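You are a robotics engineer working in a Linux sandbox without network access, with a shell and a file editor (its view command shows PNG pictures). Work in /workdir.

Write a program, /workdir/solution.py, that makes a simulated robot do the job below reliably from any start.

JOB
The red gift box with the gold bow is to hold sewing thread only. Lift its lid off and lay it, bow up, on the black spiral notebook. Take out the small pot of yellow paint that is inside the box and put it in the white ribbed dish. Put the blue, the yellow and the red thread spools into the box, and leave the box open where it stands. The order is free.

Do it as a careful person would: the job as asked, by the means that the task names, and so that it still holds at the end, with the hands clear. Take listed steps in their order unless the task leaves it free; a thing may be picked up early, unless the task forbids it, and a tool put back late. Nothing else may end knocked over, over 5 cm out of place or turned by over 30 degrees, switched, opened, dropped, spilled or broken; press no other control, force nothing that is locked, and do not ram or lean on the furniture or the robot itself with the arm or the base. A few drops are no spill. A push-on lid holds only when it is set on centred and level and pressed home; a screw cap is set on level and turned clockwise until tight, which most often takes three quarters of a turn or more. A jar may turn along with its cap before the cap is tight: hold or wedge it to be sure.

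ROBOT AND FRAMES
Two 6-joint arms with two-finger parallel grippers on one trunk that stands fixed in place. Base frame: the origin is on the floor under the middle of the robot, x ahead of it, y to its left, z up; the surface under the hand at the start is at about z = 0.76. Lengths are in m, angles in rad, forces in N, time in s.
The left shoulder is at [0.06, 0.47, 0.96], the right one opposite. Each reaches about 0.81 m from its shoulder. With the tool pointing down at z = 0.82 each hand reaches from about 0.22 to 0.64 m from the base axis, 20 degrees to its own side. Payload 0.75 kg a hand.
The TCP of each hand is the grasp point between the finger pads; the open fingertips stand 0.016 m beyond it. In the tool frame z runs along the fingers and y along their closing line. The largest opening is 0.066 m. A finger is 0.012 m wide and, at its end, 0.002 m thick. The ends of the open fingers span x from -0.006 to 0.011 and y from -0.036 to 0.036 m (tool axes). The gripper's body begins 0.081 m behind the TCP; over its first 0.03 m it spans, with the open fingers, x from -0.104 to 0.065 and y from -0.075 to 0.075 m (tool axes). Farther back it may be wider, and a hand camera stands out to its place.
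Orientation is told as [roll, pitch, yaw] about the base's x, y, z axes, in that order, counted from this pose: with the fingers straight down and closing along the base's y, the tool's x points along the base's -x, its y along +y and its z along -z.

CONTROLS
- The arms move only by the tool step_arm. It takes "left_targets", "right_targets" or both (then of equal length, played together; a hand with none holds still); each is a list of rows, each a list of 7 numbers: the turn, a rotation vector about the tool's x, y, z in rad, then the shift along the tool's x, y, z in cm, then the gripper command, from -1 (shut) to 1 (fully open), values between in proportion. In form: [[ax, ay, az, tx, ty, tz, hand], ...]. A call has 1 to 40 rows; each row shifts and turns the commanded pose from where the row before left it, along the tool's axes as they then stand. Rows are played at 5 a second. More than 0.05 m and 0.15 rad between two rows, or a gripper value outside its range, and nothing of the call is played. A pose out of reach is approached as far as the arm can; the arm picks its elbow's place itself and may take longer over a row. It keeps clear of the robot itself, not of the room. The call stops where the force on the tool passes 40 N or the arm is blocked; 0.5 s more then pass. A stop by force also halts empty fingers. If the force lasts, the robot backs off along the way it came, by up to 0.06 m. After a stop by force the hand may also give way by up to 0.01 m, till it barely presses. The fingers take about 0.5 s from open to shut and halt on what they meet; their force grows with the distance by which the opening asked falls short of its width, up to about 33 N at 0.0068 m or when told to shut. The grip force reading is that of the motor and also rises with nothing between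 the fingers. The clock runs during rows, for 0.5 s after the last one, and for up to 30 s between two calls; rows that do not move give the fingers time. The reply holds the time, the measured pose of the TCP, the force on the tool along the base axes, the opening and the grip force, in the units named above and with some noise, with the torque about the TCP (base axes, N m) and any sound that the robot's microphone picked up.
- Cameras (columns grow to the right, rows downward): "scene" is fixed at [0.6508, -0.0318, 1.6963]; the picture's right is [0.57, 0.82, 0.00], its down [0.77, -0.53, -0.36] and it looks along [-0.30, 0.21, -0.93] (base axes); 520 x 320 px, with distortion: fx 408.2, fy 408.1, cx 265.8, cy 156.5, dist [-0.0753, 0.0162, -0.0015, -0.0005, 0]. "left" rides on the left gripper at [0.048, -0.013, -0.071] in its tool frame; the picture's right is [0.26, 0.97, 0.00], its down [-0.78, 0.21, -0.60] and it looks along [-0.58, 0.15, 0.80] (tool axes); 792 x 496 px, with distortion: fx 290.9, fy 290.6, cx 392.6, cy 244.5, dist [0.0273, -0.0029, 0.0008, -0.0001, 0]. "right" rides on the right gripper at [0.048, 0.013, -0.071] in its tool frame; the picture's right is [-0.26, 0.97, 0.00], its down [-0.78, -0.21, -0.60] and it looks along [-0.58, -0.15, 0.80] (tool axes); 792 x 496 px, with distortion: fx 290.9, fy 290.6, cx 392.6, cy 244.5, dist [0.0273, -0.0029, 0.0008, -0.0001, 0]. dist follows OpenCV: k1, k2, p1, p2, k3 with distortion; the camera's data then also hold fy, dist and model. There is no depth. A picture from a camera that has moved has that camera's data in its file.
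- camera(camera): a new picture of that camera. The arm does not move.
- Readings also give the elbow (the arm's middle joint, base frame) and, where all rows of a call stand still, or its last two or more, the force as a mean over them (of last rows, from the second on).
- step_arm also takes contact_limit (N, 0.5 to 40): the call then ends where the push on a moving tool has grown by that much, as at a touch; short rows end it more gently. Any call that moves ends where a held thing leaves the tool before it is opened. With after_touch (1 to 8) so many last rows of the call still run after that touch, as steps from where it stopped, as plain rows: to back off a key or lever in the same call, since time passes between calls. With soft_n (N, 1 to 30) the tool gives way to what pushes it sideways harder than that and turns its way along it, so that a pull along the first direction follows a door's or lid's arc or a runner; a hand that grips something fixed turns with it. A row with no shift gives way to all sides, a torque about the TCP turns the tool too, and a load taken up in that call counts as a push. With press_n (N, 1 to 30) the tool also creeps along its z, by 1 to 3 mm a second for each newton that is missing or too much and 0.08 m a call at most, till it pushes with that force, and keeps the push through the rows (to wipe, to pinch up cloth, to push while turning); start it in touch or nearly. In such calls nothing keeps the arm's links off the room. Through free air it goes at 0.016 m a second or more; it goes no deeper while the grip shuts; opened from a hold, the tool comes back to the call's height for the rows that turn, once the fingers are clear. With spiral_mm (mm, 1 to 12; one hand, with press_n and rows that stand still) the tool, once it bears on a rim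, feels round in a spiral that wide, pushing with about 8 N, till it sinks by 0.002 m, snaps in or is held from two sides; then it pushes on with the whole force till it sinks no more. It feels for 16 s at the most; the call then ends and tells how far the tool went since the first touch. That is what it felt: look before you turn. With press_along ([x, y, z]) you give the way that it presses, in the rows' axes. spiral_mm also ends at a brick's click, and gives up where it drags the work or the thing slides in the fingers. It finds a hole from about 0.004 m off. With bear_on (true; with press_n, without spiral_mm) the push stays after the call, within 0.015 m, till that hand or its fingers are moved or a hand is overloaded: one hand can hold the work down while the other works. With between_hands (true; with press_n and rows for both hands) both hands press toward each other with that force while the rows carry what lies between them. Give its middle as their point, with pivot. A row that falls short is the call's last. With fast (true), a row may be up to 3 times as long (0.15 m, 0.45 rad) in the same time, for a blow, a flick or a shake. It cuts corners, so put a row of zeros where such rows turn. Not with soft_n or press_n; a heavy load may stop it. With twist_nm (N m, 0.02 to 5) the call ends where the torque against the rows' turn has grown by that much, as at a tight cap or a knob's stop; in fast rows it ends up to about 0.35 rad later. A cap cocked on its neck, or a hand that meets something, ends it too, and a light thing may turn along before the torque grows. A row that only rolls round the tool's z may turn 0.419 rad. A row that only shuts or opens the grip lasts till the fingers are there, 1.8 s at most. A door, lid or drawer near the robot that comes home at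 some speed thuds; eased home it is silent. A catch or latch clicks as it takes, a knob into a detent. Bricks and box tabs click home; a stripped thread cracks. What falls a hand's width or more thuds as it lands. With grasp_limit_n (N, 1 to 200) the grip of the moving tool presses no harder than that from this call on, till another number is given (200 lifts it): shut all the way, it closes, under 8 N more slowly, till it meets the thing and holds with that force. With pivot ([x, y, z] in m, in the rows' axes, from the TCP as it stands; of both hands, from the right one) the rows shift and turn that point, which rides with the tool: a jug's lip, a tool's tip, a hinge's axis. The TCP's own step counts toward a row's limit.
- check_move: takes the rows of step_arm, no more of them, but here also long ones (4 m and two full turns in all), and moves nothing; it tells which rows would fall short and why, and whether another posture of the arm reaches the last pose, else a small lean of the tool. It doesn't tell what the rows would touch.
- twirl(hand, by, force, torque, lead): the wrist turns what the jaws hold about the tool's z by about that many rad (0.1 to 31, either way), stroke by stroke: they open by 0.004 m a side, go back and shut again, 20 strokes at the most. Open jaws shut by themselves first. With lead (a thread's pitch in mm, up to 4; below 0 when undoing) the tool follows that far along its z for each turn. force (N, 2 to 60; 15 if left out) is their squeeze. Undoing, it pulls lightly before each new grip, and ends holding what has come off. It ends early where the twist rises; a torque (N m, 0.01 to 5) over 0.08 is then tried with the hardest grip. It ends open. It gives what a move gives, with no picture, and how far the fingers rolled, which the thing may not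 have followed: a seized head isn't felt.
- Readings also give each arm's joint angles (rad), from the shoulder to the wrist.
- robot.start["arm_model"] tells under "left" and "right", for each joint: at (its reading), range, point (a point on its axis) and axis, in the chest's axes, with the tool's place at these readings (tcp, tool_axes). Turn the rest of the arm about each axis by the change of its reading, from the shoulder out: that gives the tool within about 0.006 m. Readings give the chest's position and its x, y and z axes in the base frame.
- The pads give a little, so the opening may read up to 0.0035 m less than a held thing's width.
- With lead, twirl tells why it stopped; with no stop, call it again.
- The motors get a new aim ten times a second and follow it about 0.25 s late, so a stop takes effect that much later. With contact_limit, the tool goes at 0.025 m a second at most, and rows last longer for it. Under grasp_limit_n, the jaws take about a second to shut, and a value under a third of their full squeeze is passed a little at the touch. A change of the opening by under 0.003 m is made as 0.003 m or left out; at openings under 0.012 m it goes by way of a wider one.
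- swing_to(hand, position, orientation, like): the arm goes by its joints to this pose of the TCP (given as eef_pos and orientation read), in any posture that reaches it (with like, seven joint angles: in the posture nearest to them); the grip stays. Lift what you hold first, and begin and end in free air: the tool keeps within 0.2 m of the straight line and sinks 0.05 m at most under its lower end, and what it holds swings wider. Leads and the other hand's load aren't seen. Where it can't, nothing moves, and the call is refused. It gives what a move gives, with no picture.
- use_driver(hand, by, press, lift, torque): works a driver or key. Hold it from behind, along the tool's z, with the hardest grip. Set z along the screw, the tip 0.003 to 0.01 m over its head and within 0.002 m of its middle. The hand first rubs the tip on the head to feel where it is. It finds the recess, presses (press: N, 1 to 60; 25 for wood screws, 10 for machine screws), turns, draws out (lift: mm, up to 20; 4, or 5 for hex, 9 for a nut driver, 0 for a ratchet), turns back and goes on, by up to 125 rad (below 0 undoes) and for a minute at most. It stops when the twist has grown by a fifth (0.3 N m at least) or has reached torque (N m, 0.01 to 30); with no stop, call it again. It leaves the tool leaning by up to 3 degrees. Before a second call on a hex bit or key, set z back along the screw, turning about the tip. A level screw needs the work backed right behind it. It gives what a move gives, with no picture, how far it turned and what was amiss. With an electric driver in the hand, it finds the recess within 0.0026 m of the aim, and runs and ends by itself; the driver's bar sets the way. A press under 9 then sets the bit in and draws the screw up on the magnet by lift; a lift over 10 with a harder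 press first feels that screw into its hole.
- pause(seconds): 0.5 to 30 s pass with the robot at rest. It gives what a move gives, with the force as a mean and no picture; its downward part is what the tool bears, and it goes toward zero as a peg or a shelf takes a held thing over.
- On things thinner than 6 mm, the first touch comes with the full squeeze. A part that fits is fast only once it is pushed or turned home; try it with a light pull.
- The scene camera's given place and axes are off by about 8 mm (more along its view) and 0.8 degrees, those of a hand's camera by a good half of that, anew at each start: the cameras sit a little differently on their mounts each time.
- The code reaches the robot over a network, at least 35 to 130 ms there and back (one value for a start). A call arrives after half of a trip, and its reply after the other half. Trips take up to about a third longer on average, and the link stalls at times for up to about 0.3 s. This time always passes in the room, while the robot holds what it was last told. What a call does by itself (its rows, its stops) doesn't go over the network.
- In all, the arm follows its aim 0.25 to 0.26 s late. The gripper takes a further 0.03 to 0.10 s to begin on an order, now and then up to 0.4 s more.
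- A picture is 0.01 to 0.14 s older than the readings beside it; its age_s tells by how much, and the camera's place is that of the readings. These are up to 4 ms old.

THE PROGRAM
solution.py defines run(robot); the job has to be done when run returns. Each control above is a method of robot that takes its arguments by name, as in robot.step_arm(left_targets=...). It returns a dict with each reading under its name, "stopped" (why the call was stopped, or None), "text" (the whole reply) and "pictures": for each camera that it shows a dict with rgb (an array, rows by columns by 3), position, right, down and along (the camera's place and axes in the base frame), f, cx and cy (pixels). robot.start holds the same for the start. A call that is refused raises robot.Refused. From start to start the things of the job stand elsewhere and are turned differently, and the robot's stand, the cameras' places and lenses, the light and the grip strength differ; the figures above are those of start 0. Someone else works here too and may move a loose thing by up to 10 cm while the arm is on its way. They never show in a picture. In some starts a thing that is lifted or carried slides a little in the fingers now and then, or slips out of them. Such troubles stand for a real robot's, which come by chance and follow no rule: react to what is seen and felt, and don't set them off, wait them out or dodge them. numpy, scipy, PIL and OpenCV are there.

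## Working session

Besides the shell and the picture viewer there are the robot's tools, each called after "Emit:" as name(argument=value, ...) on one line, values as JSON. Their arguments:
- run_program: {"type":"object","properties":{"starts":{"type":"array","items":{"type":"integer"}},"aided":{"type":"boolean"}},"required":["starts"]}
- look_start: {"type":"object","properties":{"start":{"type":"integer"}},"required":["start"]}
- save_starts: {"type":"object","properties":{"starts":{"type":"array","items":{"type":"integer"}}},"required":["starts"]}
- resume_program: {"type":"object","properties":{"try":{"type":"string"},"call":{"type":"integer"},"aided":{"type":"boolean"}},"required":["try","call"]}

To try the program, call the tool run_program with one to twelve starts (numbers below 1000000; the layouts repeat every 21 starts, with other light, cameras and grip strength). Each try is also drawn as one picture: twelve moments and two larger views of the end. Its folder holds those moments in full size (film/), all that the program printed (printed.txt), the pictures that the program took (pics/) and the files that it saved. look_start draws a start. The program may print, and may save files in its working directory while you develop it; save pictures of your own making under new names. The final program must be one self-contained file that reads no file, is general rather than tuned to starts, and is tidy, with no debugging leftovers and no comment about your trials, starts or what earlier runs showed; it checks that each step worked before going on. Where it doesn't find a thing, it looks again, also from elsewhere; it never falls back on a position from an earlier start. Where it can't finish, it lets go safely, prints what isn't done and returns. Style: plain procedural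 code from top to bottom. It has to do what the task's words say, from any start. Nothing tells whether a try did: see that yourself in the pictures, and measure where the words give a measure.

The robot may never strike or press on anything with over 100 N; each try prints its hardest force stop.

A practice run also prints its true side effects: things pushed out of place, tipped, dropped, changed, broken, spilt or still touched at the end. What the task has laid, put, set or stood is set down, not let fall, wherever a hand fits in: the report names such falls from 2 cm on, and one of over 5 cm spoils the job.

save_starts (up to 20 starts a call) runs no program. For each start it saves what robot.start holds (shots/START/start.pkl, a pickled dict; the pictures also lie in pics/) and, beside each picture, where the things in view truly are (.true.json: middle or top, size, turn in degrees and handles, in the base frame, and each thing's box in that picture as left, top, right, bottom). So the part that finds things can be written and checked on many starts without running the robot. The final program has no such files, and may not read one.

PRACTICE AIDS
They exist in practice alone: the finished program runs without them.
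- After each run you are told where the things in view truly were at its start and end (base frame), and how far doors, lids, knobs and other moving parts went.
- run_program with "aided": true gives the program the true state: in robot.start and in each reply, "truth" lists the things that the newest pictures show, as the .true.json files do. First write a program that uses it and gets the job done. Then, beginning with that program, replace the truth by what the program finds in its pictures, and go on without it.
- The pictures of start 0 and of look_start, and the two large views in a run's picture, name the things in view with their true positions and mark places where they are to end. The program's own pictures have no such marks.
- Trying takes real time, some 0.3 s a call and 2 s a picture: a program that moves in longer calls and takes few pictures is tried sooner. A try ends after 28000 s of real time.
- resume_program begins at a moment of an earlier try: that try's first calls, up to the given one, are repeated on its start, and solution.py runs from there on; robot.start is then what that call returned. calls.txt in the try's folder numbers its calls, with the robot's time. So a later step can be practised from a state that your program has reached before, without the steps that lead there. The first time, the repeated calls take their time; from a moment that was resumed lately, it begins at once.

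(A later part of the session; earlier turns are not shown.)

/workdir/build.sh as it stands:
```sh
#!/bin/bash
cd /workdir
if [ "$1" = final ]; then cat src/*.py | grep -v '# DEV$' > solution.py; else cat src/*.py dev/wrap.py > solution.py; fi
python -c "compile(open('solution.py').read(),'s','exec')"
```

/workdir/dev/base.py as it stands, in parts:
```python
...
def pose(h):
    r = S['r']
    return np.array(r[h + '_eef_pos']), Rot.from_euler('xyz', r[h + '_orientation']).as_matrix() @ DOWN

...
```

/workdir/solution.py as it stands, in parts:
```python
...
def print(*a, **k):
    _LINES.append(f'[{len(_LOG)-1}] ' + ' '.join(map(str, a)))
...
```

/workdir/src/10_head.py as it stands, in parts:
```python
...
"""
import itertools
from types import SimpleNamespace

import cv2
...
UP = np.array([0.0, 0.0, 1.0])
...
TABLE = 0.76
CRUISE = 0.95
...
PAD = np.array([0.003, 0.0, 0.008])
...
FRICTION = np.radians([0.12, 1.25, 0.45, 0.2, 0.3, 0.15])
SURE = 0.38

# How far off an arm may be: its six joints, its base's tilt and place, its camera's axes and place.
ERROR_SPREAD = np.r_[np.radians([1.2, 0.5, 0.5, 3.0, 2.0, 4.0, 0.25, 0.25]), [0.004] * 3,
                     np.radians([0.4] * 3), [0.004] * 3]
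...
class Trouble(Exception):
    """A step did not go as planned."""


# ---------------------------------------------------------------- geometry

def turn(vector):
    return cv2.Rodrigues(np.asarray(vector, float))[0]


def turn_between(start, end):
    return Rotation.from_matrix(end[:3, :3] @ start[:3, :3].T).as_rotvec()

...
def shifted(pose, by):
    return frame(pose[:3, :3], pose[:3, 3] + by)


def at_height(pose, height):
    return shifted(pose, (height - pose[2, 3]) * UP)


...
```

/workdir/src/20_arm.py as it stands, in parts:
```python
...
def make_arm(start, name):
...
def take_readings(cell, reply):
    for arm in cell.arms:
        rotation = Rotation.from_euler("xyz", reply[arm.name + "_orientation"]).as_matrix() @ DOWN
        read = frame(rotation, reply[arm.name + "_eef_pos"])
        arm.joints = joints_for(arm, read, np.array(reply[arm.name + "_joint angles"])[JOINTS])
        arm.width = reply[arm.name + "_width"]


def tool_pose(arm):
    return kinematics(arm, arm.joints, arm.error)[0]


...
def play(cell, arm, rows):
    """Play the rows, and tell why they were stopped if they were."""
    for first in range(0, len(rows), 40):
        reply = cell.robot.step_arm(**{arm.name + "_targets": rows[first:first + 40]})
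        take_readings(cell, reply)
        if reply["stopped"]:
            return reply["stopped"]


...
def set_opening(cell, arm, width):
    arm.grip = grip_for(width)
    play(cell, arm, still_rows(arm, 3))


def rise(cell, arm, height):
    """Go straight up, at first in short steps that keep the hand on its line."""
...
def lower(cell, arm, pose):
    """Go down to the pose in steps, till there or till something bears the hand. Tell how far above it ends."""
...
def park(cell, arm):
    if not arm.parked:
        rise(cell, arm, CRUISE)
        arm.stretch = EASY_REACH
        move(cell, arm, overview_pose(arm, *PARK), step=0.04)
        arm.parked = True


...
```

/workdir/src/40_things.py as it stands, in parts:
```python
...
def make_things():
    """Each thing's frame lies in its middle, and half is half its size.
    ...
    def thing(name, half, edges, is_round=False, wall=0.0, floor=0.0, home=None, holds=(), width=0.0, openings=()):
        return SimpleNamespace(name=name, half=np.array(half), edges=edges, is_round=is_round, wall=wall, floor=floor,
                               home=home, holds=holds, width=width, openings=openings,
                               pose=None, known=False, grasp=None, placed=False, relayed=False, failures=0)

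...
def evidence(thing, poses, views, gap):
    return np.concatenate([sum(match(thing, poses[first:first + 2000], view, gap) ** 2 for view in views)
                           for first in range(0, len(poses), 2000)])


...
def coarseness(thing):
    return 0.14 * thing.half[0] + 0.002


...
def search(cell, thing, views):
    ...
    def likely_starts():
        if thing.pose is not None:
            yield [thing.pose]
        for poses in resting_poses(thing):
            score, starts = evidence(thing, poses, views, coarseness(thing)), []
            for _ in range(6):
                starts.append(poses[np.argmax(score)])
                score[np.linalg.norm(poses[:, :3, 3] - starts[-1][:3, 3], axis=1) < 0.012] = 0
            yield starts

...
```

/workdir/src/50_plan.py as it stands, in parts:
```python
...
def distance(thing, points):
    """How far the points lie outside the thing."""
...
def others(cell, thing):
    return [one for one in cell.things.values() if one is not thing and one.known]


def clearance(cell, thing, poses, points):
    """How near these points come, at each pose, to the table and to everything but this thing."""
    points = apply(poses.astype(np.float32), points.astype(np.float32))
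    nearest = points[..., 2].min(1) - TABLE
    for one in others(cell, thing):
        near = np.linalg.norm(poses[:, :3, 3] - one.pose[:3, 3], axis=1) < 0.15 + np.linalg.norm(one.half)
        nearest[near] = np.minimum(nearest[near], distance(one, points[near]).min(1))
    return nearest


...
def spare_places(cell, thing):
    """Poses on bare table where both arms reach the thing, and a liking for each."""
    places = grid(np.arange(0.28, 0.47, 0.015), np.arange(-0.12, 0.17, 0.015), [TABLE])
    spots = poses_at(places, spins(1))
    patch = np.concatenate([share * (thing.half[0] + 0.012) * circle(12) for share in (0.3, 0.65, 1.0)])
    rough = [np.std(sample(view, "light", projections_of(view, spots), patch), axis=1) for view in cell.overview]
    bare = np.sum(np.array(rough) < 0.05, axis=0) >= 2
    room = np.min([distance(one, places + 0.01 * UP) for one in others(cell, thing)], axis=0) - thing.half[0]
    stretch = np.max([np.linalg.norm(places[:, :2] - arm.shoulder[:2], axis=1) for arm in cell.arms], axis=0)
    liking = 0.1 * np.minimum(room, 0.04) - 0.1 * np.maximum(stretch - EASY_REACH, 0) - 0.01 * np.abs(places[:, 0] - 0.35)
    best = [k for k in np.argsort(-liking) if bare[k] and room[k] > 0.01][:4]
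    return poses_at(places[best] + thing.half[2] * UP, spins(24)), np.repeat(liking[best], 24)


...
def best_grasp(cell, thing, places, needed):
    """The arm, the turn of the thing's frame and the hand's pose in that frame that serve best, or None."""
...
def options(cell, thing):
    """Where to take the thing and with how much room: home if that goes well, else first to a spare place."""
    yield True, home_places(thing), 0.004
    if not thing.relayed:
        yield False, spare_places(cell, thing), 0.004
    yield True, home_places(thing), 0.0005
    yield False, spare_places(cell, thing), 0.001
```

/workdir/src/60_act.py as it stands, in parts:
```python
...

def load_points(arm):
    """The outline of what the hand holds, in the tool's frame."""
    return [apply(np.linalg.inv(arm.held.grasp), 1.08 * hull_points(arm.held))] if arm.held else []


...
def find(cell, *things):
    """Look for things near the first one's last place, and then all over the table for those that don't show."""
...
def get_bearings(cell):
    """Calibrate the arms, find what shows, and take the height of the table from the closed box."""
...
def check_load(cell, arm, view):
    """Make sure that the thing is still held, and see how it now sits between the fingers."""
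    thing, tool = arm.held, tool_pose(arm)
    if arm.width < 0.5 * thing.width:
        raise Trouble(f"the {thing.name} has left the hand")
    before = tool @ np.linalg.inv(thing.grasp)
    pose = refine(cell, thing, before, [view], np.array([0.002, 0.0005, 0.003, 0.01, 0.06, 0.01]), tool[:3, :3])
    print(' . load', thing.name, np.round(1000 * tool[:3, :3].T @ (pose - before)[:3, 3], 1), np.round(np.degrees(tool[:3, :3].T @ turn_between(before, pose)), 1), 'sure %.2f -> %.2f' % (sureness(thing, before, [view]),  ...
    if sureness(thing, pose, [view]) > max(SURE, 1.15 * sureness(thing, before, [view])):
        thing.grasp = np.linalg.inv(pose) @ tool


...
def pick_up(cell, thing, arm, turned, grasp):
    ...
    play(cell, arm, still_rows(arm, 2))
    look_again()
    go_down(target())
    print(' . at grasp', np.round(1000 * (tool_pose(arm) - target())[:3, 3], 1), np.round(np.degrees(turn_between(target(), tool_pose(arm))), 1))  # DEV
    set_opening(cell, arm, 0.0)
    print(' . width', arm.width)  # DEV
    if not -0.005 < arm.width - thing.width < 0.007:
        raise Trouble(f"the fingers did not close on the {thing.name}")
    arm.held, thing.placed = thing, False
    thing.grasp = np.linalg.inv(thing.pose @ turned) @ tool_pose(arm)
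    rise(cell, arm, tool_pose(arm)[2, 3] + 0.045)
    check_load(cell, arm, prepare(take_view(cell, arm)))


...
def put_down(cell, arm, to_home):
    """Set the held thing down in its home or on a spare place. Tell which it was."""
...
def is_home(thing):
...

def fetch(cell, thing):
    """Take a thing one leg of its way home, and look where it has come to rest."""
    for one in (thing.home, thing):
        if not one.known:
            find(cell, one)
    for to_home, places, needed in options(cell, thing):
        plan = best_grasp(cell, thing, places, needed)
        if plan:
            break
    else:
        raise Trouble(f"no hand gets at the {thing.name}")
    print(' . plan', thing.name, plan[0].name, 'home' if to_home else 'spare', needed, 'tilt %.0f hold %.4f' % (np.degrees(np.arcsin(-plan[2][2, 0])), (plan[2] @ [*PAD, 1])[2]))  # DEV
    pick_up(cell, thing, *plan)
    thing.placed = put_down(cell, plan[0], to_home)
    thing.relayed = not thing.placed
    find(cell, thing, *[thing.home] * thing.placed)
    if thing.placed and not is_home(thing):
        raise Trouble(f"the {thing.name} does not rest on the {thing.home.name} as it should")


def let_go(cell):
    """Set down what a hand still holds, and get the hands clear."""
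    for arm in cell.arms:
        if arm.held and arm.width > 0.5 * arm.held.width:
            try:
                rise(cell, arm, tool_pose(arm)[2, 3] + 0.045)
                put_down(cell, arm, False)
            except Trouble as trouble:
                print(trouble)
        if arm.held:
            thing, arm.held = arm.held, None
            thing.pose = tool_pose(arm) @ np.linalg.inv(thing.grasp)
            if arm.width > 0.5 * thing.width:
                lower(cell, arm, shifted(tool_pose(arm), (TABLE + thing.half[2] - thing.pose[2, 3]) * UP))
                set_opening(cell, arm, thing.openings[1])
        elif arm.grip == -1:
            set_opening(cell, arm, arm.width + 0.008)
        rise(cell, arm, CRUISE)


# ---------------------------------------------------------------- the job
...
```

```bash
cd /workdir && python - <<'EOF'
def sub(path, old, new):
    s = open(path).read()
    assert s.count(old) == 1, (path, old, s.count(old))
    open(path, 'w').write(s.replace(old, new))
A='src/60_act.py'
s=open(A).read()
i=s.index('def fetch(cell, thing):')
s=s[:i]+'''def fetch(cell, thing):
    """Take a thing one leg of its way home, and look where it has come to rest."""
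    for to_home, places, needed in options(cell, thing):
        plan = best_grasp(cell, thing, places, needed)
        if plan:
            break
    else:
        raise Trouble(f"no hand gets at the {thing.name}")
    print(' . plan', thing.name, plan[0].name, 'home' if to_home else 'spare', needed, 'tilt %.0f hold %.4f' % (np.degrees(np.arcsin(-plan[2][2, 0])), (plan[2] @ [*PAD, 1])[2]))  # DEV
    pick_up(cell, thing, *plan)
    at_home = put_down(cell, plan[0], to_home)
    thing.relayed = not at_home
    find(cell, thing, *[thing.home] * at_home)
    if at_home and not is_home(thing):
        raise Trouble(f"the {thing.name} does not rest in its place as it should")


def let_go(cell, arm):
    """Set down what the hand still holds, on bare table or else where it is, and get the hand clear."""
    thing = arm.held
    if holds_load(arm):
        with attempt():
            rise(cell, arm, tool_pose(arm)[2, 3] + 0.045)
            put_down(cell, arm, False)
    if arm.held:
        thing.pose = tool_pose(arm) @ np.linalg.inv(thing.grasp)
        if holds_load(arm):
            with attempt():
                lower(cell, arm, shifted(tool_pose(arm), (TABLE + thing.half[2] - thing.pose[2, 3]) * UP))
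        arm.held = None
    if arm.grip == -1:
        set_opening(cell, arm, arm.width + 0.012)
    with attempt():
        rise(cell, arm, CRUISE)


# ---------------------------------------------------------------- the job

def undone(cell):
    return [thing for thing in cell.things.values() if thing.home and not is_home(thing)]


def advance(cell, thing):
    """Do the next step that brings the thing home."""
    box, pot = cell.things["box"], cell.things["pot"]
    if thing.name != "lid" and pot.pose is None:
        pot.pose = at_height(box.pose, TABLE + box.floor + pot.half[2])
        find(cell, box, pot)
    elif not thing.known:
        find(cell, thing)
    elif not thing.home.known:
        find(cell, thing.home)
    else:
        fetch(cell, thing)


def inspect(cell):
    """Look once more at each home and at what belongs there."""
    for home in (cell.things[name] for name in ("box", "dish", "notebook")):
        find(cell, home, *[thing for thing in cell.things.values() if thing.home is home])


def work(cell):
    for _ in range(MOST_STEPS):
        waiting = undone(cell)
        try:
            if waiting:
                advance(cell, waiting[0])
            else:
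                inspect(cell)
                if not undone(cell):
                    return
        except Trouble as trouble:
            print(f"Trouble: {trouble}.")
            for arm in cell.arms:
                let_go(cell, arm)
            if waiting:
                waiting[0].known = False
                waiting[0].failures += 1
                if waiting[0].failures == MOST_FAILURES:
                    return


def run(robot):
    cell = SimpleNamespace(robot=robot, arms=[make_arm(robot.start, name) for name in ("left", "right")],
                           things=make_things(), overview=[], random=np.random.default_rng(0))
    take_readings(cell, robot.start)
    with attempt():
        get_bearings(cell)
        work(cell)
        for arm in cell.arms:
            park(cell, arm)
    for thing in undone(cell):
        print(f"Not done: the {thing.name} is not in its place, the {thing.home.name}.")
'''
open(A,'w').write(s)
sub(A,'''    if arm.width < 0.5 * thing.width:
        raise Trouble(f"the {thing.name} has left''','''    if not holds_load(arm):
        raise Trouble(f"the {thing.name} has left''')
sub(A,'''def load_points(arm):''','''def holds_load(arm):
    return bool(arm.held) and arm.width > 0.5 * arm.held.width


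def load_points(arm):''')
sub(A,'arm.held, thing.placed = thing, False','arm.held = thing')
sub('src/40_things.py',' placed=False,','')
sub('src/10_head.py','''    """A step did not go as planned."""
''','''    """A step did not go as planned."""


@contextmanager
def attempt():
    """Report trouble in the steps within, and go on after them."""
    try:
        yield
    except Trouble as trouble:
        print(f"Trouble: {trouble}.")
''')
sub('src/10_head.py','import itertools\n','import itertools\nfrom contextlib import contextmanager\n')
sub('src/10_head.py','SURE = 0.38\n','SURE = 0.38\nMOST_STEPS = 50\nMOST_FAILURES = 6\n')
sub('src/20_arm.py','''        reply = cell.robot.step_arm(**{arm.name + "_targets": rows[first:first + 40]})
''','''        try:
            reply = cell.robot.step_arm(**{arm.name + "_targets": rows[first:first + 40]})
        except cell.robot.Refused as refusal:
            return str(refusal)
''')
# overlap exclusion
sub('src/40_things.py','''            score, starts = evidence(thing, poses, views, coarseness(thing)), []
''','''            if thing.is_round and thing.home:
                poses = poses[room_at(cell, thing, poses[:, :3, 3]) > 0.3 * thing.half[0]]
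            score, starts = evidence(thing, poses, views, coarseness(thing)), []
''')
sub('src/50_plan.py','''def clearance(cell''','''def room_at(cell, thing, points):
    """How far each point lies from everything but this thing."""
    return np.min([np.ones(len(points)), *(distance(one, points) for one in others(cell, thing))], axis=0)


def clearance(cell''')
sub('src/50_plan.py','room = np.min([distance(one, places + 0.01 * UP) for one in others(cell, thing)], axis=0) - thing.half[0]','room = room_at(cell, thing, places + 0.01 * UP) - thing.half[0]')
s=open('src/30_cal.py').read().rstrip('\n')+'\n'; open('src/30_cal.py','w').write(s)
for f in ('src/20_arm.py','src/30_cal.py'):
    s=open(f).read(); open(f,'w').write('\n\n'+s.lstrip('\n'))
EOF
./build.sh && python -m pyflakes solution.py 2>/dev/null | head; python dev/t3.py 009_start1 2>&1 | tail -22
```

```text
009_start1
 . search lid 6 14 [0.5566 0.1509 0.8464] tilt 0 sure 0.70
     -> [6.6 0.9 0.9] 8.4s
 . search pot 6 3 [0.5506 0.1516 0.7874] tilt 0 sure 0.46
     -> [6.6 1.6 0.9] 0.7s
 . search blue spool 6 14 [ 0.4561 -0.0835  0.7833] tilt 0 sure 0.66
     -> [6.1 0.5 2.3] 5.1s
 . search yellow spool 6 14 [ 0.5111 -0.1174  0.7834] tilt 0 sure 0.68
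     -> [7.1 0.6 2.4] 4.3s
 . search red spool 6 14 [ 0.3275 -0.0445  0.7823] tilt 0 sure 0.79
     -> [6.5 0.5 1.3] 5.1s
 . search box 6 3 [0.5489 0.1514 0.8097] tilt 0 sure 0.78
     -> [5.9 1.4 1.7] 1.7s
 . search notebook 6 14 [0.4276 0.3778 0.7643] tilt 0 sure 0.73
     -> [ 6.6  0.8 -1.7] 5.0s
 . search dish 6 14 [0.6064 0.0108 0.7847] tilt 0 sure 0.89
     -> [6.4 0.8 1.7] 1.5s
```

Emit:
run_program(starts=[0,1,3,17,5,9], aided=true)

```text
start 0: the program ran to its end; ended at 662 s after 440 calls; force stops 0; side effects: none; picture: runs/011_start0/film.png
truly, at the start (base frame, m): box lid middle [0.5, 0.1, 0.857], turned -90.0 degrees; sketchbook middle [0.5, 0.29, 0.766], turned -90.0 degrees; bead dish top [0.55, -0.04, 0.768], turned -90.0 degrees; thread spool middle [0.403, -0.119, 0.781], turned 126.0 degrees; thread spool middle [0.412, -0.024, 0.781], turned 156.0 degrees; thread spool middle [0.381, 0.127, 0.781], turned -35.0 degrees; spare gift box middle [0.5, 0.1, 0.808], turned -90.0 degrees; moss bag middle [0.339, -0.25, 0.77]; bead dish middle [0.55, -0.04, 0.783], turned -90.0 degrees; silicone finger cap middle [0.548, 0.408, 0.767], turned 161.0 degrees; display base middle [0.55, -0.135, 0.766], turned -90.0 degrees; silicone finger cap middle [0.6, 0.423, 0.767], turned -137.0 degrees
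truly, at the end (base frame, m): box lid middle [0.503, 0.287, 0.799], turned -1.0 degrees; sketchbook middle [0.5, 0.29, 0.766], turned -90.0 degrees; yellow paint pot middle [0.548, -0.041, 0.789], turned -126.0 degrees; bead dish top [0.549, -0.041, 0.768], turned -90.0 degrees; thread spool middle [0.509, 0.1, 0.785], turned -161.0 degrees; spare box top [0.497, 0.101, 0.764], turned -90.0 degrees; thread spool middle [0.5, 0.062, 0.785], turned 152.0 degrees; thread spool middle [0.472, 0.104, 0.785], turned -37.0 degrees; moss bag middle [0.339, -0.25, 0.77]; silicone finger cap middle [0.548, 0.408, 0.767], turned 161.0 degrees; silicone finger cap middle [0.6, 0.423, 0.767], turned -137.0 degrees; paint rag middle [0.608, -0.367, 0.761], its own corners [[0.498, -0.274, 0.761], [0.513, -0.471, 0.761], [0.711, -0.457, 0.761], [0.696, -0.26, 0.761]], 100% lying open
truly, parts that move: doll head turns from 0 (shut) to 90 (open) degrees: 0 at the start, 0 to 0 on the way, 0 at the end; doll right arm turns from 0 (shut) to 60 (open) degrees: -0 at the start, -0 to -0 on the way, -0 at the end; glue gun trigger turns from 0 (shut) to 17 (open) degrees: -0 at the start, -0 to -0 on the way, -0 at the end; glue gun switch slides from 0 (shut) to 8 (open) mm: 8 at the start, 8 to 8 on the way, 8 at the end; glue gun stand turns from 70 (shut) to 0 (open) degrees: 0 at the start, 0 to 0 on the way, 0 at the end; doll right leg turns from 0 (shut) to 80 (open) degrees: 0 at the start, 0 to 0 on the way, 0 at the end

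start 1: the program ran to its end; ended at 445 s after 239 calls; force stops 0; side effects: none; picture: runs/011_start1/film.png
truly, at the start (base frame, m): box lid middle [0.55, 0.15, 0.857], turned -90.0 degrees; sketchbook middle [0.421, 0.377, 0.766], turned -113.0 degrees; bead dish top [0.6, 0.01, 0.768], turned -90.0 degrees; thread spool middle [0.45, -0.084, 0.781], turned 9.0 degrees; thread spool middle [0.504, -0.118, 0.781], turned 70.0 degrees; thread spool middle [0.321, -0.045, 0.781], turned -13.0 degrees; spare gift box middle [0.55, 0.15, 0.808], turned -90.0 degrees; moss bag middle [0.389, -0.2, 0.77]; silicone finger cap middle [0.598, 0.457, 0.767], turned 161.0 degrees; bead dish middle [0.6, 0.01, 0.783], turned -90.0 degrees; silicone finger cap middle [0.65, 0.473, 0.767], turned -137.0 degrees; display base middle [0.6, -0.085, 0.766], turned -90.0 degrees
truly, at the end (base frame, m): box lid middle [0.426, 0.387, 0.799], turned -24.0 degrees; sketchbook middle [0.421, 0.377, 0.766], turned -113.0 degrees; yellow paint pot middle [0.334, 0.027, 0.781], turned -149.0 degrees; bead dish top [0.6, 0.01, 0.768], turned -90.0 degrees; thread spool middle [0.45, -0.084, 0.781], turned 9.0 degrees; spare box top [0.55, 0.152, 0.764], turned -93.0 degrees; thread spool middle [0.504, -0.118, 0.781], turned 70.0 degrees; thread spool middle [0.321, -0.045, 0.781], turned -13.0 degrees; moss bag middle [0.389, -0.2, 0.77]; silicone finger cap middle [0.598, 0.457, 0.767], turned 161.0 degrees; yellow paint pot lid middle [0.334, 0.027, 0.801], turned -149.0 degrees
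truly, parts that move: glue gun trigger turns from 0 (shut) to 17 (open) degrees: -0 at the start, -0 to -0 on the way, -0 at the end; doll head turns from 0 (shut) to 90 (open) degrees: 0 at the start, 0 to 0 on the way, 0 at the end; doll right arm turns from 0 (shut) to 60 (open) degrees: -0 at the start, -0 to -0 on the way, -0 at the end; loaded glue stick slides from 0 (shut) to 110 (open) mm: 0 at the start, 0 to 0 on the way, 0 at the end; glue gun switch slides from 0 (shut) to 8 (open) mm: 8 at the start, 8 to 8 on the way, 8 at the end
ething is in the way down to the pot.
[171] Trouble: something is in the way down to the pot.
[192] Trouble: something is in the way down to the pot.
[213] Trouble: something is in the way down to the pot.
[234] Trouble: something is in the way down to the pot.
[239] Not done: the pot is not in its place, the dish.
[239] Not done: the blue spool is not in its place, the box.
[239] Not done: the yellow spool is not in its place, the box.
[239] Not done: the red spool is not in its place, the box.

start 3: the program ran to its end; ended at 1440 s after 633 calls; force stops 0; side effects: none; picture: runs/011_start3/film.png
truly, at the start (base frame, m): box lid middle [0.55, 0.1, 0.857], turned -90.0 degrees; sketchbook middle [0.451, 0.364, 0.766], turned -167.0 degrees; bead dish top [0.6, -0.04, 0.768], turned -90.0 degrees; thread spool middle [0.505, -0.007, 0.781], turned -119.0 degrees; thread spool middle [0.479, -0.118, 0.781], turned 120.0 degrees; thread spool middle [0.394, 0.062, 0.781], turned 89.0 degrees; moss bag middle [0.389, -0.25, 0.77]; spare gift box middle [0.55, 0.1, 0.808], turned -90.0 degrees; display base middle [0.6, -0.135, 0.766], turned -90.0 degrees; bead dish middle [0.6, -0.04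, 0.783], turned -90.0 degrees; silicone finger cap middle [0.598, 0.408, 0.767], turned 161.0 degrees
truly, at the end (base frame, m): box lid middle [0.444, 0.373, 0.799], turned 11.0 degrees; sketchbook middle [0.451, 0.364, 0.766], turned -167.0 degrees; yellow paint pot middle [0.6, -0.039, 0.789], turned -153.0 degrees; bead dish top [0.6, -0.04, 0.768], turned -90.0 degrees; thread spool middle [0.523, 0.11, 0.785], turned -53.0 degrees; spare box top [0.547, 0.104, 0.764], turned -93.0 degrees; thread spool middle [0.479, -0.118, 0.781], turned 120.0 degrees; thread spool middle [0.394, 0.062, 0.781], turned 89.0 degrees; moss bag middle [0.389, -0.25, 0.77]; silicone finger cap middle [0.598, 0.408, 0.767], turned 161.0 degrees
truly, parts that move: glue gun trigger turns from 0 (shut) to 17 (open) degrees: -0 at the start, -0 to -0 on the way, -0 at the end; loaded glue stick slides from 0 (shut) to 110 (open) mm: 0 at the start, 0 to 0 on the way, 0 at the end; doll head turns from 0 (shut) to 90 (open) degrees: 0 at the start, 0 to 0 on the way, 0 at the end; glue gun stand turns from 70 (shut) to 0 (open) degrees: 0 at the start, 0 to 0 on the way, 0 at the end; glue gun switch slides from 0 (shut) to 8 (open) mm: 8 at the start, 8 to 8 on the way, 8 at the end
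[305] Trouble: the blue spool was not found.
[344] Trouble: the blue spool is not where it was.
[416] Trouble: the blue spool is not where it was.
[488] Trouble: the blue spool is not where it was.
[561] Trouble: the blue spool is not where it was.
[632] Trouble: the blue spool was not found.
[633] Not done: the blue spool is not in its place, the box.
[633] Not done: the yellow spool is not in its place, the box.
[633] Not done: the red spool is not in its place, the box.

start 17: the program ran to its end; ended at 574 s after 373 calls; force stops 0; side effects: none; picture: runs/011_start17/film.png
truly, at the start (base frame, m): box lid middle [0.5, 0.1, 0.857], turned -90.0 degrees; sketchbook middle [0.44, 0.277, 0.766], turned -79.0 degrees; bead dish top [0.631, 0.066, 0.768], turned 103.0 degrees; thread spool middle [0.326, 0.018, 0.781], turned -120.0 degrees; thread spool middle [0.44, -0.039, 0.781], turned 48.0 degrees; thread spool middle [0.329, 0.078, 0.781], turned 86.0 degrees; silicone finger cap middle [0.548, 0.407, 0.767], turned 161.0 degrees; moss bag middle [0.339, -0.25, 0.77]; spare gift box middle [0.5, 0.1, 0.808], turned -90.0 degrees; silicone finger cap middle [0.6, 0.423, 0.767], turned -137.0 degrees; display base middle [0.55, -0.135, 0.766], turned -90.0 degrees; silicone finger cap middle [0.63, 0.501, 0.767], turned -161.0 degrees; bead dish middle [0.631, 0.066, 0.783], turned 103.0 degrees; yarn end middle [0.712, 0.44, 0.761], its own corners [[0.702, 0.458, 0.761], [0.716, 0.419, 0.761], [0.719, 0.42, 0.761], [0.713, 0.447, 0.761]], 100% lying open; glue gun trigger middle [0.663, 0.549, 0.777], turned to -0.0 degrees (shut 0.0, open 17.0); yarn hair strip middle [0.753, 0.336, 0.761], its own corners [[0.742, 0.392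, 0.761], [0.72, 0.307, 0.761], [0.785, 0.31, 0.761], [0.79, 0.367, 0.761]], 100% lying open
truly, at the end (base frame, m): box lid middle [0.443, 0.279, 0.799], turned 11.0 degrees; sketchbook middle [0.44, 0.277, 0.766], turned -79.0 degrees; yellow paint pot middle [0.628, 0.066, 0.789], turned -75.0 degrees; bead dish top [0.63, 0.065, 0.768], turned 102.0 degrees; thread spool middle [0.508, 0.099, 0.785], turned 113.0 degrees; spare box top [0.492, 0.104, 0.764], turned -97.0 degrees; thread spool middle [0.487, 0.067, 0.785], turned 13.0 degrees; thread spool middle [0.495, 0.129, 0.785], turned -33.0 degrees; moss bag middle [0.339, -0.25, 0.77]; silicone finger cap middle [0.548, 0.407, 0.767], turned 161.0 degrees; silicone finger cap middle [0.6, 0.423, 0.767], turned -137.0 degrees; spare gift box middle [0.492, 0.104, 0.808], turned -97.0 degrees; paint rag middle [0.608, -0.367, 0.761], its own corners [[0.498, -0.274, 0.761], [0.513, -0.471, 0.761], [0.711, -0.457, 0.761], [0.696, -0.26, 0.761]], 100% lying open
truly, parts that move: glue gun trigger turns from 0 (shut) to 17 (open) degrees: -0 at the start, -0 to -0 on the way, -0 at the end; doll head turns from 0 (shut) to 90 (open) degrees: 0 at the start, 0 to 0 on the way, 0 at the end; doll right arm turns from 0 (shut) to 60 (open) degrees: -0 at the start, -0 to -0 on the way, -0 at the end; glue gun switch slides from 0 (shut) to 8 (open) mm: 8 at the start, 8 to 8 on the way, 8 at the end
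[285] Trouble: no steady place was seen for the red spool.

start 5: the program ran to its end; ended at 556 s after 362 calls; force stops 0; side effects: none; picture: runs/011_start5/film.png
truly, at the start (base frame, m): box lid middle [0.5, 0.1, 0.857], turned -90.0 degrees; sketchbook middle [0.365, 0.274, 0.766], turned 90.0 degrees; bead dish top [0.55, -0.04, 0.768], turned -90.0 degrees; thread spool middle [0.424, -0.069, 0.781], turned 79.0 degrees; thread spool middle [0.328, -0.124, 0.781], turned 29.0 degrees; thread spool middle [0.294, 0.044, 0.781], turned 129.0 degrees; moss bag middle [0.339, -0.25, 0.77]; bead dish middle [0.55, -0.04, 0.783], turned -90.0 degrees; display base middle [0.55, -0.135, 0.766], turned -90.0 degrees; spare gift box middle [0.5, 0.1, 0.808], turned -90.0 degrees
truly, at the end (base frame, m): box lid middle [0.364, 0.283, 0.799], turned -1.0 degrees; sketchbook middle [0.365, 0.274, 0.766], turned 91.0 degrees; yellow paint pot middle [0.547, -0.042, 0.789], turned -126.0 degrees; bead dish top [0.549, -0.041, 0.768], turned -90.0 degrees; thread spool middle [0.424, -0.069, 0.781], turned 79.0 degrees; spare box top [0.499, 0.1, 0.764], turned -90.0 degrees; thread spool middle [0.328, -0.124, 0.781], turned 29.0 degrees; thread spool middle [0.294, 0.044, 0.781], turned 129.0 degrees; moss bag middle [0.339, -0.25, 0.77]; silicone finger cap middle [0.548, 0.408, 0.767], turned 161.0 degrees; silicone finger cap middle [0.6, 0.423, 0.767], turned -137.0 degrees; paint rag middle [0.608, -0.367, 0.761], its own corners [[0.498, -0.274, 0.761], [0.513, -0.471, 0.761], [0.711, -0.457, 0.761], [0.696, -0.26, 0.761]], 100% lying open
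truly, parts that move: doll head turns from 0 (shut) to 90 (open) degrees: 0 at the start, 0 to 0 on the way, 0 at the end; glue gun trigger turns from 0 (shut) to 17 (open) degrees: -0 at the start, -0 to -0 on the way, -0 at the end; glue gun switch slides from 0 (shut) to 8 (open) mm: 8 at the start, 8 to 8 on the way, 8 at the end
[253] Trouble: the blue spool is not where it was.
[274] Trouble: the blue spool is not where it was.
[295] Trouble: the blue spool is not where it was.
[315] Trouble: the blue spool is not where it was.
[336] Trouble: the blue spool is not where it was.
[357] Trouble: the blue spool is not where it was.
[362] Not done: the blue spool is not in its place, the box.
[362] Not done: the yellow spool is not in its place, the box.
[362] Not done: the red spool is not in its place, the box.

start 9: the program ran to its end; ended at 757 s after 499 calls; force stops 0; side effects: none; picture: runs/011_start9/film.png
truly, at the start (base frame, m): box lid middle [0.5, 0.1, 0.857], turned -90.0 degrees; sketchbook middle [0.375, 0.326, 0.766], turned 106.0 degrees; bead dish top [0.55, -0.04, 0.768], turned -90.0 degrees; thread spool middle [0.405, -0.158, 0.781], turned 149.0 degrees; thread spool middle [0.309, -0.082, 0.781], turned -148.0 degrees; thread spool middle [0.467, -0.109, 0.781], turned 141.0 degrees; moss bag middle [0.339, -0.25, 0.77]; spare gift box middle [0.5, 0.1, 0.808], turned -90.0 degrees; display base middle [0.55, -0.135, 0.766], turned -90.0 degrees; bead dish middle [0.55, -0.04, 0.783], turned -90.0 degrees; silicone finger cap middle [0.548, 0.408, 0.767], turned 161.0 degrees
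truly, at the end (base frame, m): box lid middle [0.371, 0.336, 0.799], turned 15.0 degrees; sketchbook middle [0.375, 0.326, 0.766], turned 106.0 degrees; yellow paint pot middle [0.551, -0.04, 0.789], turned -142.0 degrees; bead dish top [0.549, -0.04, 0.768], turned -90.0 degrees; thread spool middle [0.501, 0.115, 0.785], turned 141.0 degrees; spare box top [0.503, 0.098, 0.764], turned -91.0 degrees; thread spool middle [0.533, 0.093, 0.785], turned -85.0 degrees; thread spool middle [0.467, 0.095, 0.785], turned -136.0 degrees; moss bag middle [0.339, -0.25, 0.77]; silicone finger cap middle [0.548, 0.408, 0.767], turned 161.0 degrees; silicone finger cap middle [0.6, 0.423, 0.767], turned -137.0 degrees; paint rag middle [0.608, -0.367, 0.761], its own corners [[0.498, -0.274, 0.761], [0.513, -0.471, 0.761], [0.711, -0.457, 0.761], [0.696, -0.26, 0.761]], 100% lying open
truly, parts that move: doll head turns from 0 (shut) to 90 (open) degrees: 0 at the start, 0 to 0 on the way, 0 at the end; glue gun trigger turns from 0 (shut) to 17 (open) degrees: -0 at the start, -0 to -0 on the way, -0 at the end; glue gun switch slides from 0 (shut) to 8 (open) mm: 8 at the start, 8 to 8 on the way, 8 at the end; glue gun stand turns from 70 (shut) to 0 (open) degrees: 0 at the start, 0 to 0 on the way, 0 at the end; loaded glue stick slides from 0 (shut) to 110 (open) mm: 0 at the start, 0 to 0 on the way, 0 at the end
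[234] Trouble: no steady place was seen for the blue spool.
```

```bash
cd /workdir && cat runs/011_start0/notes.txt | cut -c1-140; echo; sed -n 1,60p runs/011_start1/notes.txt | cut -c1-140
```

```text
[30]  . search lid 6 14 [0.498  0.0972 0.8437] tilt 1 sure 0.72
[30]  . search blue spool 6 14 [ 0.4011 -0.1218  0.7821] tilt 0 sure 0.70
[30]  . search yellow spool 6 14 [ 0.4105 -0.0267  0.7825] tilt 0 sure 0.69
[30]  . search red spool 6 14 [0.3801 0.1244 0.7822] tilt 0 sure 0.79
[30]  . search notebook 6 14 [0.5    0.2871 0.7645] tilt 0 sure 0.76
[30]  . search dish 6 14 [ 0.5488 -0.0428  0.783 ] tilt 0 sure 0.90
[30]  . plan lid left home 0.004 tilt 12 hold 0.0270
[32]  . glance lid [ 1.5 -0.1 -0.1] sure 0.71
[39]  . glance lid [ 0.1  0.1 -0. ] sure 0.69
[43]  . at grasp [-0.9  0.4 -1.4] [-0.4 -0.3 -0.2]
[44]  . width 0.0149
[49]  . load lid [ 0.4 -0.2  0.1] [ 0.2 -1.2  0.1] sure 0.59 -> 0.65 w 0.0149
[52]  . load lid [ 1.3 -1.1 -0.6] [ 0.2 -1.9  0.1] sure 0.40 -> 0.54 w 0.0148
[59]  . at place [ 1.8 -0.8  3.7] [-0.4 -0.5 -0.1] True
[70]  . search lid 1 3 [0.5031 0.2844 0.7877] tilt 3 sure 0.67
[70]  . search notebook 1 3 [0.4997 0.2876 0.7656] tilt 0 sure 0.55
[76]  . search box 1 3 [0.496  0.0985 0.8081] tilt 0 sure 0.83
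[76]  . search pot 1 3 [0.4982 0.0989 0.7858] tilt 0 sure 0.59
[76]  . plan pot left spare 0.004 tilt 3 hold 0.0050
[79]  . glance pot [-0.4  0.2  0.3] sure 0.42
[87]  . glance pot [0.7 0.5 0.2] sure 0.51
[89]  . at grasp [-1.   0.8 -2.4] [ 0.1  0.4 -0.2]
[90]  . width 0.0386
[95]  . load pot [ 0.1 -0.1 -1.9] [ 0.3 -0.1 -0.4] sure 0.53 -> 0.62 w 0.0386
[101]  . load pot [0.7 0.  3.3] [-1.  -6.7 -0.4] sure 0.07 -> 0.27 w 0.0377
[108]  . at place [ 1.3 -1.8  5.9] [-0.6 -0.5  0.2] False
[119]  . search pot 1 3 [0.3426 0.0114 0.7822] tilt 0 sure 0.61
[119]  . plan pot right home 0.004 tilt 24 hold 0.0160
[123]  . glance pot [-1.1 -0.2  0.5] sure 0.66
[129]  . glance pot [0.9 0.5 0.3] sure 0.59
[131]  . at grasp [-1.8 -1.  -6.7] [-0.5  0.9 -0.4]
[132]  . width 0.0383
[137]  . load pot [ 0.4  1.2 -1.4] [ 0.1 -8.7  0. ] sure 0.23 -> 0.63 w 0.0388
[139]  . load pot [-0.   0.6 -0.2] [-0.2 -0.8  0.1] sure 0.65 -> 0.70 w 0.0388
[146]  . at place [1.9 2.  5. ] [ 0.8 -0.2  0.1] False
[158]  . search pot 1 3 [0.3441 0.02   0.782 ] tilt 0 sure 0.61
[158]  . plan pot right home 0.004 tilt 24 hold 0.0160
[162]  . glance pot [-1.4  0.4  0.4] sure 0.69
[169]  . glance pot [1.  0.6 0.2] sure 0.63
[171]  . at grasp [-0.6 -1.7 -6.5] [-0.5  0.6  0. ]
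[172]  . width 0.0382
[177]  . load pot [-0.   0.1  0.4] [  0.3 -11.9  -0.4] sure 0.76 -> 0.82 w 0.0382
[183]  . load pot [-0.1 -0.2  0.5] [  0.2 -11.2  -0.1] sure 0.61 -> 0.76 w 0.0382
[183]  . glance dish [-0.5 -0.4  0. ] sure 0.84
[185]  . load pot [-0.5  0.1  1. ] [ 0.2 -1.7 -0.2] sure 0.80 -> 0.78 w 0.0382
[192]  . at place [1.9 2.5 2.7] [ 0.6 -0.7  0.1] False
[204]  . search pot 1 3 [0.3406 0.0133 0.782 ] tilt 0 sure 0.60
[204]  . plan pot right home 0.004 tilt 24 hold 0.0160
[208]  . glance pot [-1.   0.2  0.3] sure 0.69
[215]  . glance pot [0.7 0.7 0.1] sure 0.63
[217]  . at grasp [-1.6 -1.4 -6.3] [-0.5  0.4 -0. ]
[218]  . width 0.0382
[223]  . load pot [ 1.3 -0.  -2.8] [-1.2 -0.1 -0.5] sure 0.63 -> 0.72 w 0.0382
[229]  . load pot [-0.9  0.4 -0.4] [ 0.6 -0.4 -0.3] sure 0.56 -> 0.71 w 0.0382
[229]  . glance dish [-0.2  0.2  0. ] sure 0.83
[234]  . at place [0.8 0.8 1.3] [ 0.2 -0.4  0.2] True
[246]  . search pot 1 3 [ 0.5477 -0.0445  0.7906] tilt 0 sure 0.70
[246]  . search dish 1 3 [ 0.5486 -0.0433  0.7828] tilt 0 sure 0.94
[246]  . plan blue spool right spare 0.004 tilt -0 hold 0.0040
[250]  . glance blue spool [-0.   0.1 -0. ] sure 0.48
[258]  . glance blue spool [-0.3 -0.1  0.1] sure 0.50
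[262]  . at grasp [ 0.6  0.5 -1.4] [ 0.1 -0.1 -0.2]
[263]  . width 0.022
[268]  . load blue spool [-0.8  0.2 -0.3] [-0.  -2.2  0.2] sure 0.68 -> 0.67 w 0.022
[272]  . load blue spool [-0.5  0.3 -0.5] [ 0.3 -2.4  0.1] sure 0.67 -> 0.65 w 0.022
[278]  . at place [0.7 0.6 1.4] [-0.3 -0.4 -0. ] False
[290]  . search blue spool 1 3 [0.3413 0.0162 0.7812] tilt 0 sure 0.57
[290]  . plan blue spool left home 0.004 tilt 6 hold 0.0040
[293]  . glance blue spool [-0.6  0.1  0. ] sure 0.53
[300]  . glance blue spool [0.7 0.2 0.1] sure 0.53
[303]  . at grasp [-1.3  0.9  0.3] [0.5 0.3 0.1]
[304]  . width 0.0217
[309]  . load blue spool [-0.8 -1.   1.7] [-0.6  0.2  0.6] sure 0.26 -> 0.44 w 0.0217
[315]  . load blue spool [ 0.6 -0.1 -3.1] [-0.1 -2.9 -0. ] sure 0.59 -> 0.61 w 0.0217
[315]  . glance box [-0.7  0.2  0.3] sure 0.80
[320]  . at place [-1.3  1.1 -0.4] [0.3 0.4 0.1] True
[331]  . search blue spool 1 3 [0.5085 0.0967 0.7837] tilt 0 sure 0.54
[331]  . search box 1 3 [0.4959 0.0987 0.8082] tilt 0 sure 0.84
[331]  . plan yellow spool left home 0.004 tilt 12 hold 0.0040
[334]  . glance yellow spool [0.6 1.3 0.2] sure 0.60
[341]  . glance yellow spool [ 0.  -0.6  0. ] sure 0.64
[344]  . at grasp [-0.7 -0.8 -0.6] [-0.1  0.1 -0.1]
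[345]  . width 0.0218
[350]  . load yellow spool [0.2 0.1 1.6] [ 0.2  3.3 -0. ] sure 0.61 -> 0.69 w 0.0218
[356]  . load yellow spool [ 0.5 -0.2  0.5] [-0.3  2.5 -0.6] sure 0.62 -> 0.68 w 0.0218
[356]  . glance box [ 0.6 -0.   0.2] sure 0.80
[362]  . at place [ 0.7 -0.5 -0.3] [-0.4 -0.3 -0. ] True
[373]  . search yellow spool 1 3 [0.499  0.0599 0.7857] tilt 0 sure 0.58
[373]  . search box 1 3 [0.4961 0.0988 0.8081] tilt 0 sure 0.83
[373]  . plan red spool left home 0.004 tilt -0 hold 0.0040
[376]  . glance red spool [-0.6  0.  -0.1] sure 0.54
[384]  . glance red spool [-0.2 -0.2 -0. ] sure 0.71
[388]  . at grasp [-1.2  1.5 -1.5] [0.2 0.2 0.1]
[389]  . width 0.0214
[394]  . load red spool [ 0.4  0.2 -2.6] [-0.  -1.  -0.1] sure 0.77 -> 0.74 w 0.0214
[400]  . load red spool [-1.9  0.8  3.6] [-0.   1.1 -0.2] sure 0.34 -> 0.58 w 0.0214
[400]  . glance box [-0.2 -0.4  0.2] sure 0.88
[404]  . load red spool [ 0.7 -0.1 -4.2] [-0.1 -2.6 -0.1] sure 0.67 -> 0.73 w 0.0214
[404]  . glance box [ 0.3  0.2 -0. ] sure 0.87
[410]  . at place [-1.1  2.3 -1.1] [ 0.6  0.2 -0. ] True
[421]  . search red spool 1 3 [0.4708 0.1012 0.7849] tilt 0 sure 0.56
[421]  . search box 1 3 [0.4963 0.0986 0.8078] tilt 0 sure 0.79
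[427]  . search box 1 3 [0.496  0.0986 0.8081] tilt 0 sure 0.84
[427]  . search blue spool 1 3 [0.5084 0.097  0.7857] tilt 0 sure 0.51
[427]  . search yellow spool 1 3 [0.4988 0.0598 0.7868] tilt 0 sure 0.55
[427]  . search red spool 1 3 [0.471  0.1012 0.7843] tilt 0 sure 0.58
[433]  . search dish 1 3 [ 0.5487 -0.0433  0.7828] tilt 0 sure 0.92
[433]  . search pot 1 3 [ 0.5469 -0.0444  0.791 ] tilt 0 sure 0.71
[439]  . search notebook 1 3 [0.4995 0.2877 0.7664] tilt 0 sure 0.56
[439]  . search lid 1 3 [0.5035 0.2844 0.7866] tilt 3 sure 0.67

[30]  . search lid 6 14 [0.5571 0.1512 0.847 ] tilt 0 sure 0.69
[30]  . search blue spool 6 14 [ 0.4566 -0.083   0.7823] tilt 0 sure 0.67
[30]  . search yellow spool 6 14 [ 0.5113 -0.117   0.7825] tilt 0 sure 0.68
[30]  . search red spool 6 14 [ 0.3277 -0.0441  0.7815] tilt 0 sure 0.79
[30]  . search notebook 6 14 [0.4269 0.3775 0.7637] tilt 0 sure 0.72
[30]  . search dish 6 14 [0.6064 0.0111 0.7836] tilt 0 sure 0.89
[30]  . plan lid left home 0.004 tilt 24 hold 0.0270
[32]  . glance lid [-0.8 -0.4 -0.1] sure 0.78
[38]  . glance lid [ 0.7 -0.  -0. ] sure 0.71
[42]  . at grasp [ 0.4  0.5 -1.9] [0. 0. 0.]
[43]  . width 0.0156
[48]  . load lid [ 1.  -0.1  0.9] [-0.3 -1.5  1.7] sure 0.45 -> 0.70 w 0.0154
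[51]  . load lid [ 0.1  0.3 -1.7] [-0.2 -2.1  0. ] sure 0.52 -> 0.57 w 0.0154
[58]  . at place [ 2.2 -0.4  2.9] [-0.  -0.8 -0. ] True
[69]  . search lid 1 3 [0.4319 0.3876 0.7854] tilt 1 sure 0.80
[69]  . search notebook 1 3 [0.4271 0.3775 0.7629] tilt 0 sure 0.47
[75]  . search box 1 3 [0.5563 0.1529 0.8078] tilt 0 sure 0.81
[75]  . search pot 1 3 [0.5568 0.1541 0.7857] tilt 0 sure 0.60
[75]  . plan pot left spare 0.004 tilt 6 hold 0.0125
[78]  . glance pot [-0.4 -0.5  0.2] sure 0.54
[85]  . glance pot [-0.2  0.1  0.4] sure 0.62
[88]  . at grasp [-1.7  0.6 -4.8] [ 0.3  0.6 -0. ]
[89]  . width 0.0385
[94]  . load pot [-0.2  0.  -2.3] [ 0.2  1.5 -0.3] sure 0.44 -> 0.70 w 0.0385
[100]  . load pot [ 0.   0.4 12.3] [0.9 6.9 0.5] sure 0.18 -> 0.37 w 0.0385
[107]  . at place [ 0.3 -0.6  2.4] [-0.2 -0.2  0. ] False
[118]  . search pot 1 3 [0.3404 0.0282 0.7823] tilt 0 sure 0.60
[118]  . plan pot right home 0.0005 tilt 48 hold 0.0160
[122]  . glance pot [1.  0.  0.5] sure 0.71
[128] Trouble: something is in the way down to the pot.
[139]  . search pot 1 3 [0.3404 0.0283 0.7821] tilt 0 sure 0.61
[139]  . plan pot right home 0.0005 tilt 48 hold 0.0160
[143]  . glance pot [ 1.  -0.6  0.8] sure 0.71
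[149] Trouble: something is in the way down to the pot.
[160]  . search pot 1 3 [0.3404 0.0283 0.7819] tilt 0 sure 0.61
[160]  . plan pot right home 0.0005 tilt 48 hold 0.0160
[164]  . glance pot [ 1.3 -0.4  0.8] sure 0.70
[171] Trouble: something is in the way down to the pot.
[182]  . search pot 1 3 [0.3404 0.0285 0.7825] tilt 0 sure 0.60
[182]  . plan pot right home 0.0005 tilt 48 hold 0.0160
[186]  . glance pot [ 0.5 -0.8  0.8] sure 0.69
[192] Trouble: something is in the way down to the pot.
[203]  . search pot 1 3 [0.3404 0.0283 0.7821] tilt 0 sure 0.61
[203]  . plan pot right home 0.0005 tilt 48 hold 0.0160
[207]  . glance pot [ 1.4 -0.4  0.8] sure 0.72
[213] Trouble: something is in the way down to the pot.
[224]  . search pot 1 3 [0.3404 0.0283 0.782 ] tilt 0 sure 0.60
[224]  . plan pot right home 0.0005 tilt 48 hold 0.0160
[228]  . glance pot [1.4 0.1 0.8] sure 0.68
[234] Trouble: something is in the way down to the pot.
[239] Not done: the pot is not in its place, the dish.
[239] Not done: the blue spool is not in its place, the box.
[239] Not done: the yellow spool is not in its place, the box.
[239] Not done: the red spool is not in its place, the box.
```

```bash
cd /workdir && cat dev/lag.py dev/f.py; python dev/lag.py 011_start0 "[124,125,126,127,128,130,131]" ; python dev/lag.py 011_start1 "[123,124,125,126,127,128]"
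```

```text
import sys; sys.path.insert(0,'/workdir/dev')
from lib import *
def lags(run):
    L=pickle.load(open(f'/workdir/runs/{run}/log.pkl','rb')); out=[]
    cell=SimpleNamespace(arms=[make_arm(L[0][2],h) for h in('left','right')]); take_readings(cell,L[0][2])
    for a in cell.arms: a.cmd=kinematics(a,a.joints)[0]; a.qc=a.joints
    for i,(n,args,d) in enumerate(L):
        if n!='step_arm': continue
        a=cell.arms['right_targets' in args]; before=a.joints; R=np.array(args[a.name+'_targets']); take_readings(cell,d)
        for r in R: a.cmd=a.cmd@frame(turn(r[:3]),r[3:6]/100)
        flag=''
        if 'commanded pose is now' in d['text']: a.cmd=kinematics(a,a.joints)[0]; flag='RESET'
        elif 'reach' in d['text']: flag='REACH'
        qc=joints_for(a,a.cmd,a.joints)
        out.append(SimpleNamespace(i=i,arm=a,q=a.joints,dq=a.joints-before,dc=qc-a.qc,lag=qc-a.joints,flag=flag,n=len(R),rest=int(np.sum(np.all(R[:,:6]==0,1))),P=kinematics(a,a.joints)[0],text=d['text'])); a.qc=qc
    return out
if __name__=='__main__':
    np.set_printoptions(formatter={'float':lambda x:'%5.2f'%x})
    for o in lags(sys.argv[1]):
        if o.i in eval(sys.argv[2]): print(o.i,o.arm.name[0],o.n,o.rest,'z%.4f r%.3f'%(o.P[2,3],np.linalg.norm(wrist_way(o.arm,o.P))),'dcmd',np.degrees(o.dc[1:3]),'dq',np.degrees(o.dq[[0,1,2,4]]),'lag',np.degrees(o.lag),o.flag)
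import sys; sys.path.insert(0,'/workdir/dev')
from lib import *
L=pickle.load(open(f'/workdir/runs/{sys.argv[1]}/log.pkl','rb'))
for i in eval(sys.argv[2]):
    n,a,d=L[i]
    if n!='step_arm': continue
    h='left' if 'left_targets' in a else 'right'; R=np.array(a[h+'_targets']); arm=make_arm(L[0][2],h)
    P=frame(Rotation.from_euler("xyz", d[h+"_orientation"]).as_matrix() @ DOWN, d[h+'_eef_pos'])
    print(i,h[0],len(R),'row0',np.round(R[0,3:6],1),'pos',d[h+'_eef_pos'],'F',d[h+'_ft_force'],'reach %.3f'%np.linalg.norm(wrist_way(arm,P)),'J',np.round(d[h+'_joint angles'],2)[[0,1,3,4,5]],'STOP' if d['stopped'] else '')
124 r 2 1 z0.8817 r0.489 dcmd [ 4.00 -5.68] dq [ 0.08  4.00 -4.65  1.05] lag [ 0.39  0.66 -0.48 -0.58  0.23  0.70] 
125 r 3 1 z0.8533 r0.483 dcmd [ 2.51  2.71] dq [ 0.24  2.37  1.96 -4.79] lag [ 0.20  0.80  0.27  0.16 -0.01  0.02] 
126 r 2 1 z0.8410 r0.482 dcmd [ 1.20  0.65] dq [-0.06  1.18  0.53 -1.67] lag [ 0.02  0.82  0.39  0.04 -0.19 -0.01] 
127 r 2 1 z0.8297 r0.480 dcmd [ 1.05  0.47] dq [-0.11  1.06  0.51 -1.49] lag [-0.00  0.80  0.35  0.13 -0.24  0.01] 
128 r 2 2 z0.8292 r0.480 dcmd [ 0.00 -0.00] dq [-0.00  0.04  0.03 -0.07] lag [ 0.00  0.76  0.32  0.24 -0.17  0.03] 
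130 r 2 1 z0.8125 r0.479 dcmd [ 2.04  0.31] dq [-0.05  1.90  0.21 -2.13] lag [-0.03  0.90  0.43  0.26 -0.38  0.07] 
131 r 2 1 z0.8013 r0.479 dcmd [ 1.19  0.31] dq [-0.05  1.29  0.09 -1.30] lag [-0.02  0.80  0.64 -0.34 -0.62  0.28] 
123 r 3 1 z0.8834 r0.426 dcmd [ 6.60 -11.16] dq [ 0.11  6.88 -10.68  4.39] lag [ 0.09  0.76 -0.39 -1.06 -0.24  1.40] 
124 r 2 1 z0.8679 r0.423 dcmd [ 1.80  1.49] dq [-0.21  1.82  0.74 -2.97] lag [ 0.06  0.73  0.36 -4.27 -0.22  4.45] 
125 r 3 1 z0.8493 r0.423 dcmd [ 2.43  0.89] dq [-0.01  2.19  0.16 -1.57] lag [ 0.29  0.97  1.09 -49.42 -1.01 49.58] REACH
126 r 2 1 z0.8416 r0.421 dcmd [ 1.72  0.93] dq [ 0.01  0.89  0.51 -1.77] lag [ 0.41  1.81  1.51 45.84 -3.68 -45.84] REACH
127 r 2 1 z0.8405 r0.421 dcmd [ 1.06  0.47] dq [ 0.03  0.12 -0.02  0.05] lag [ 0.52  2.75  2.00 42.07 -5.93 -42.01] REACH
128 r 2 1 z0.8388 r0.421 dcmd [ 1.56  0.38] dq [-0.05  0.17 -0.03  0.04] lag [ 0.66  4.14  2.41 30.36 -8.72 -30.32] REACH
```

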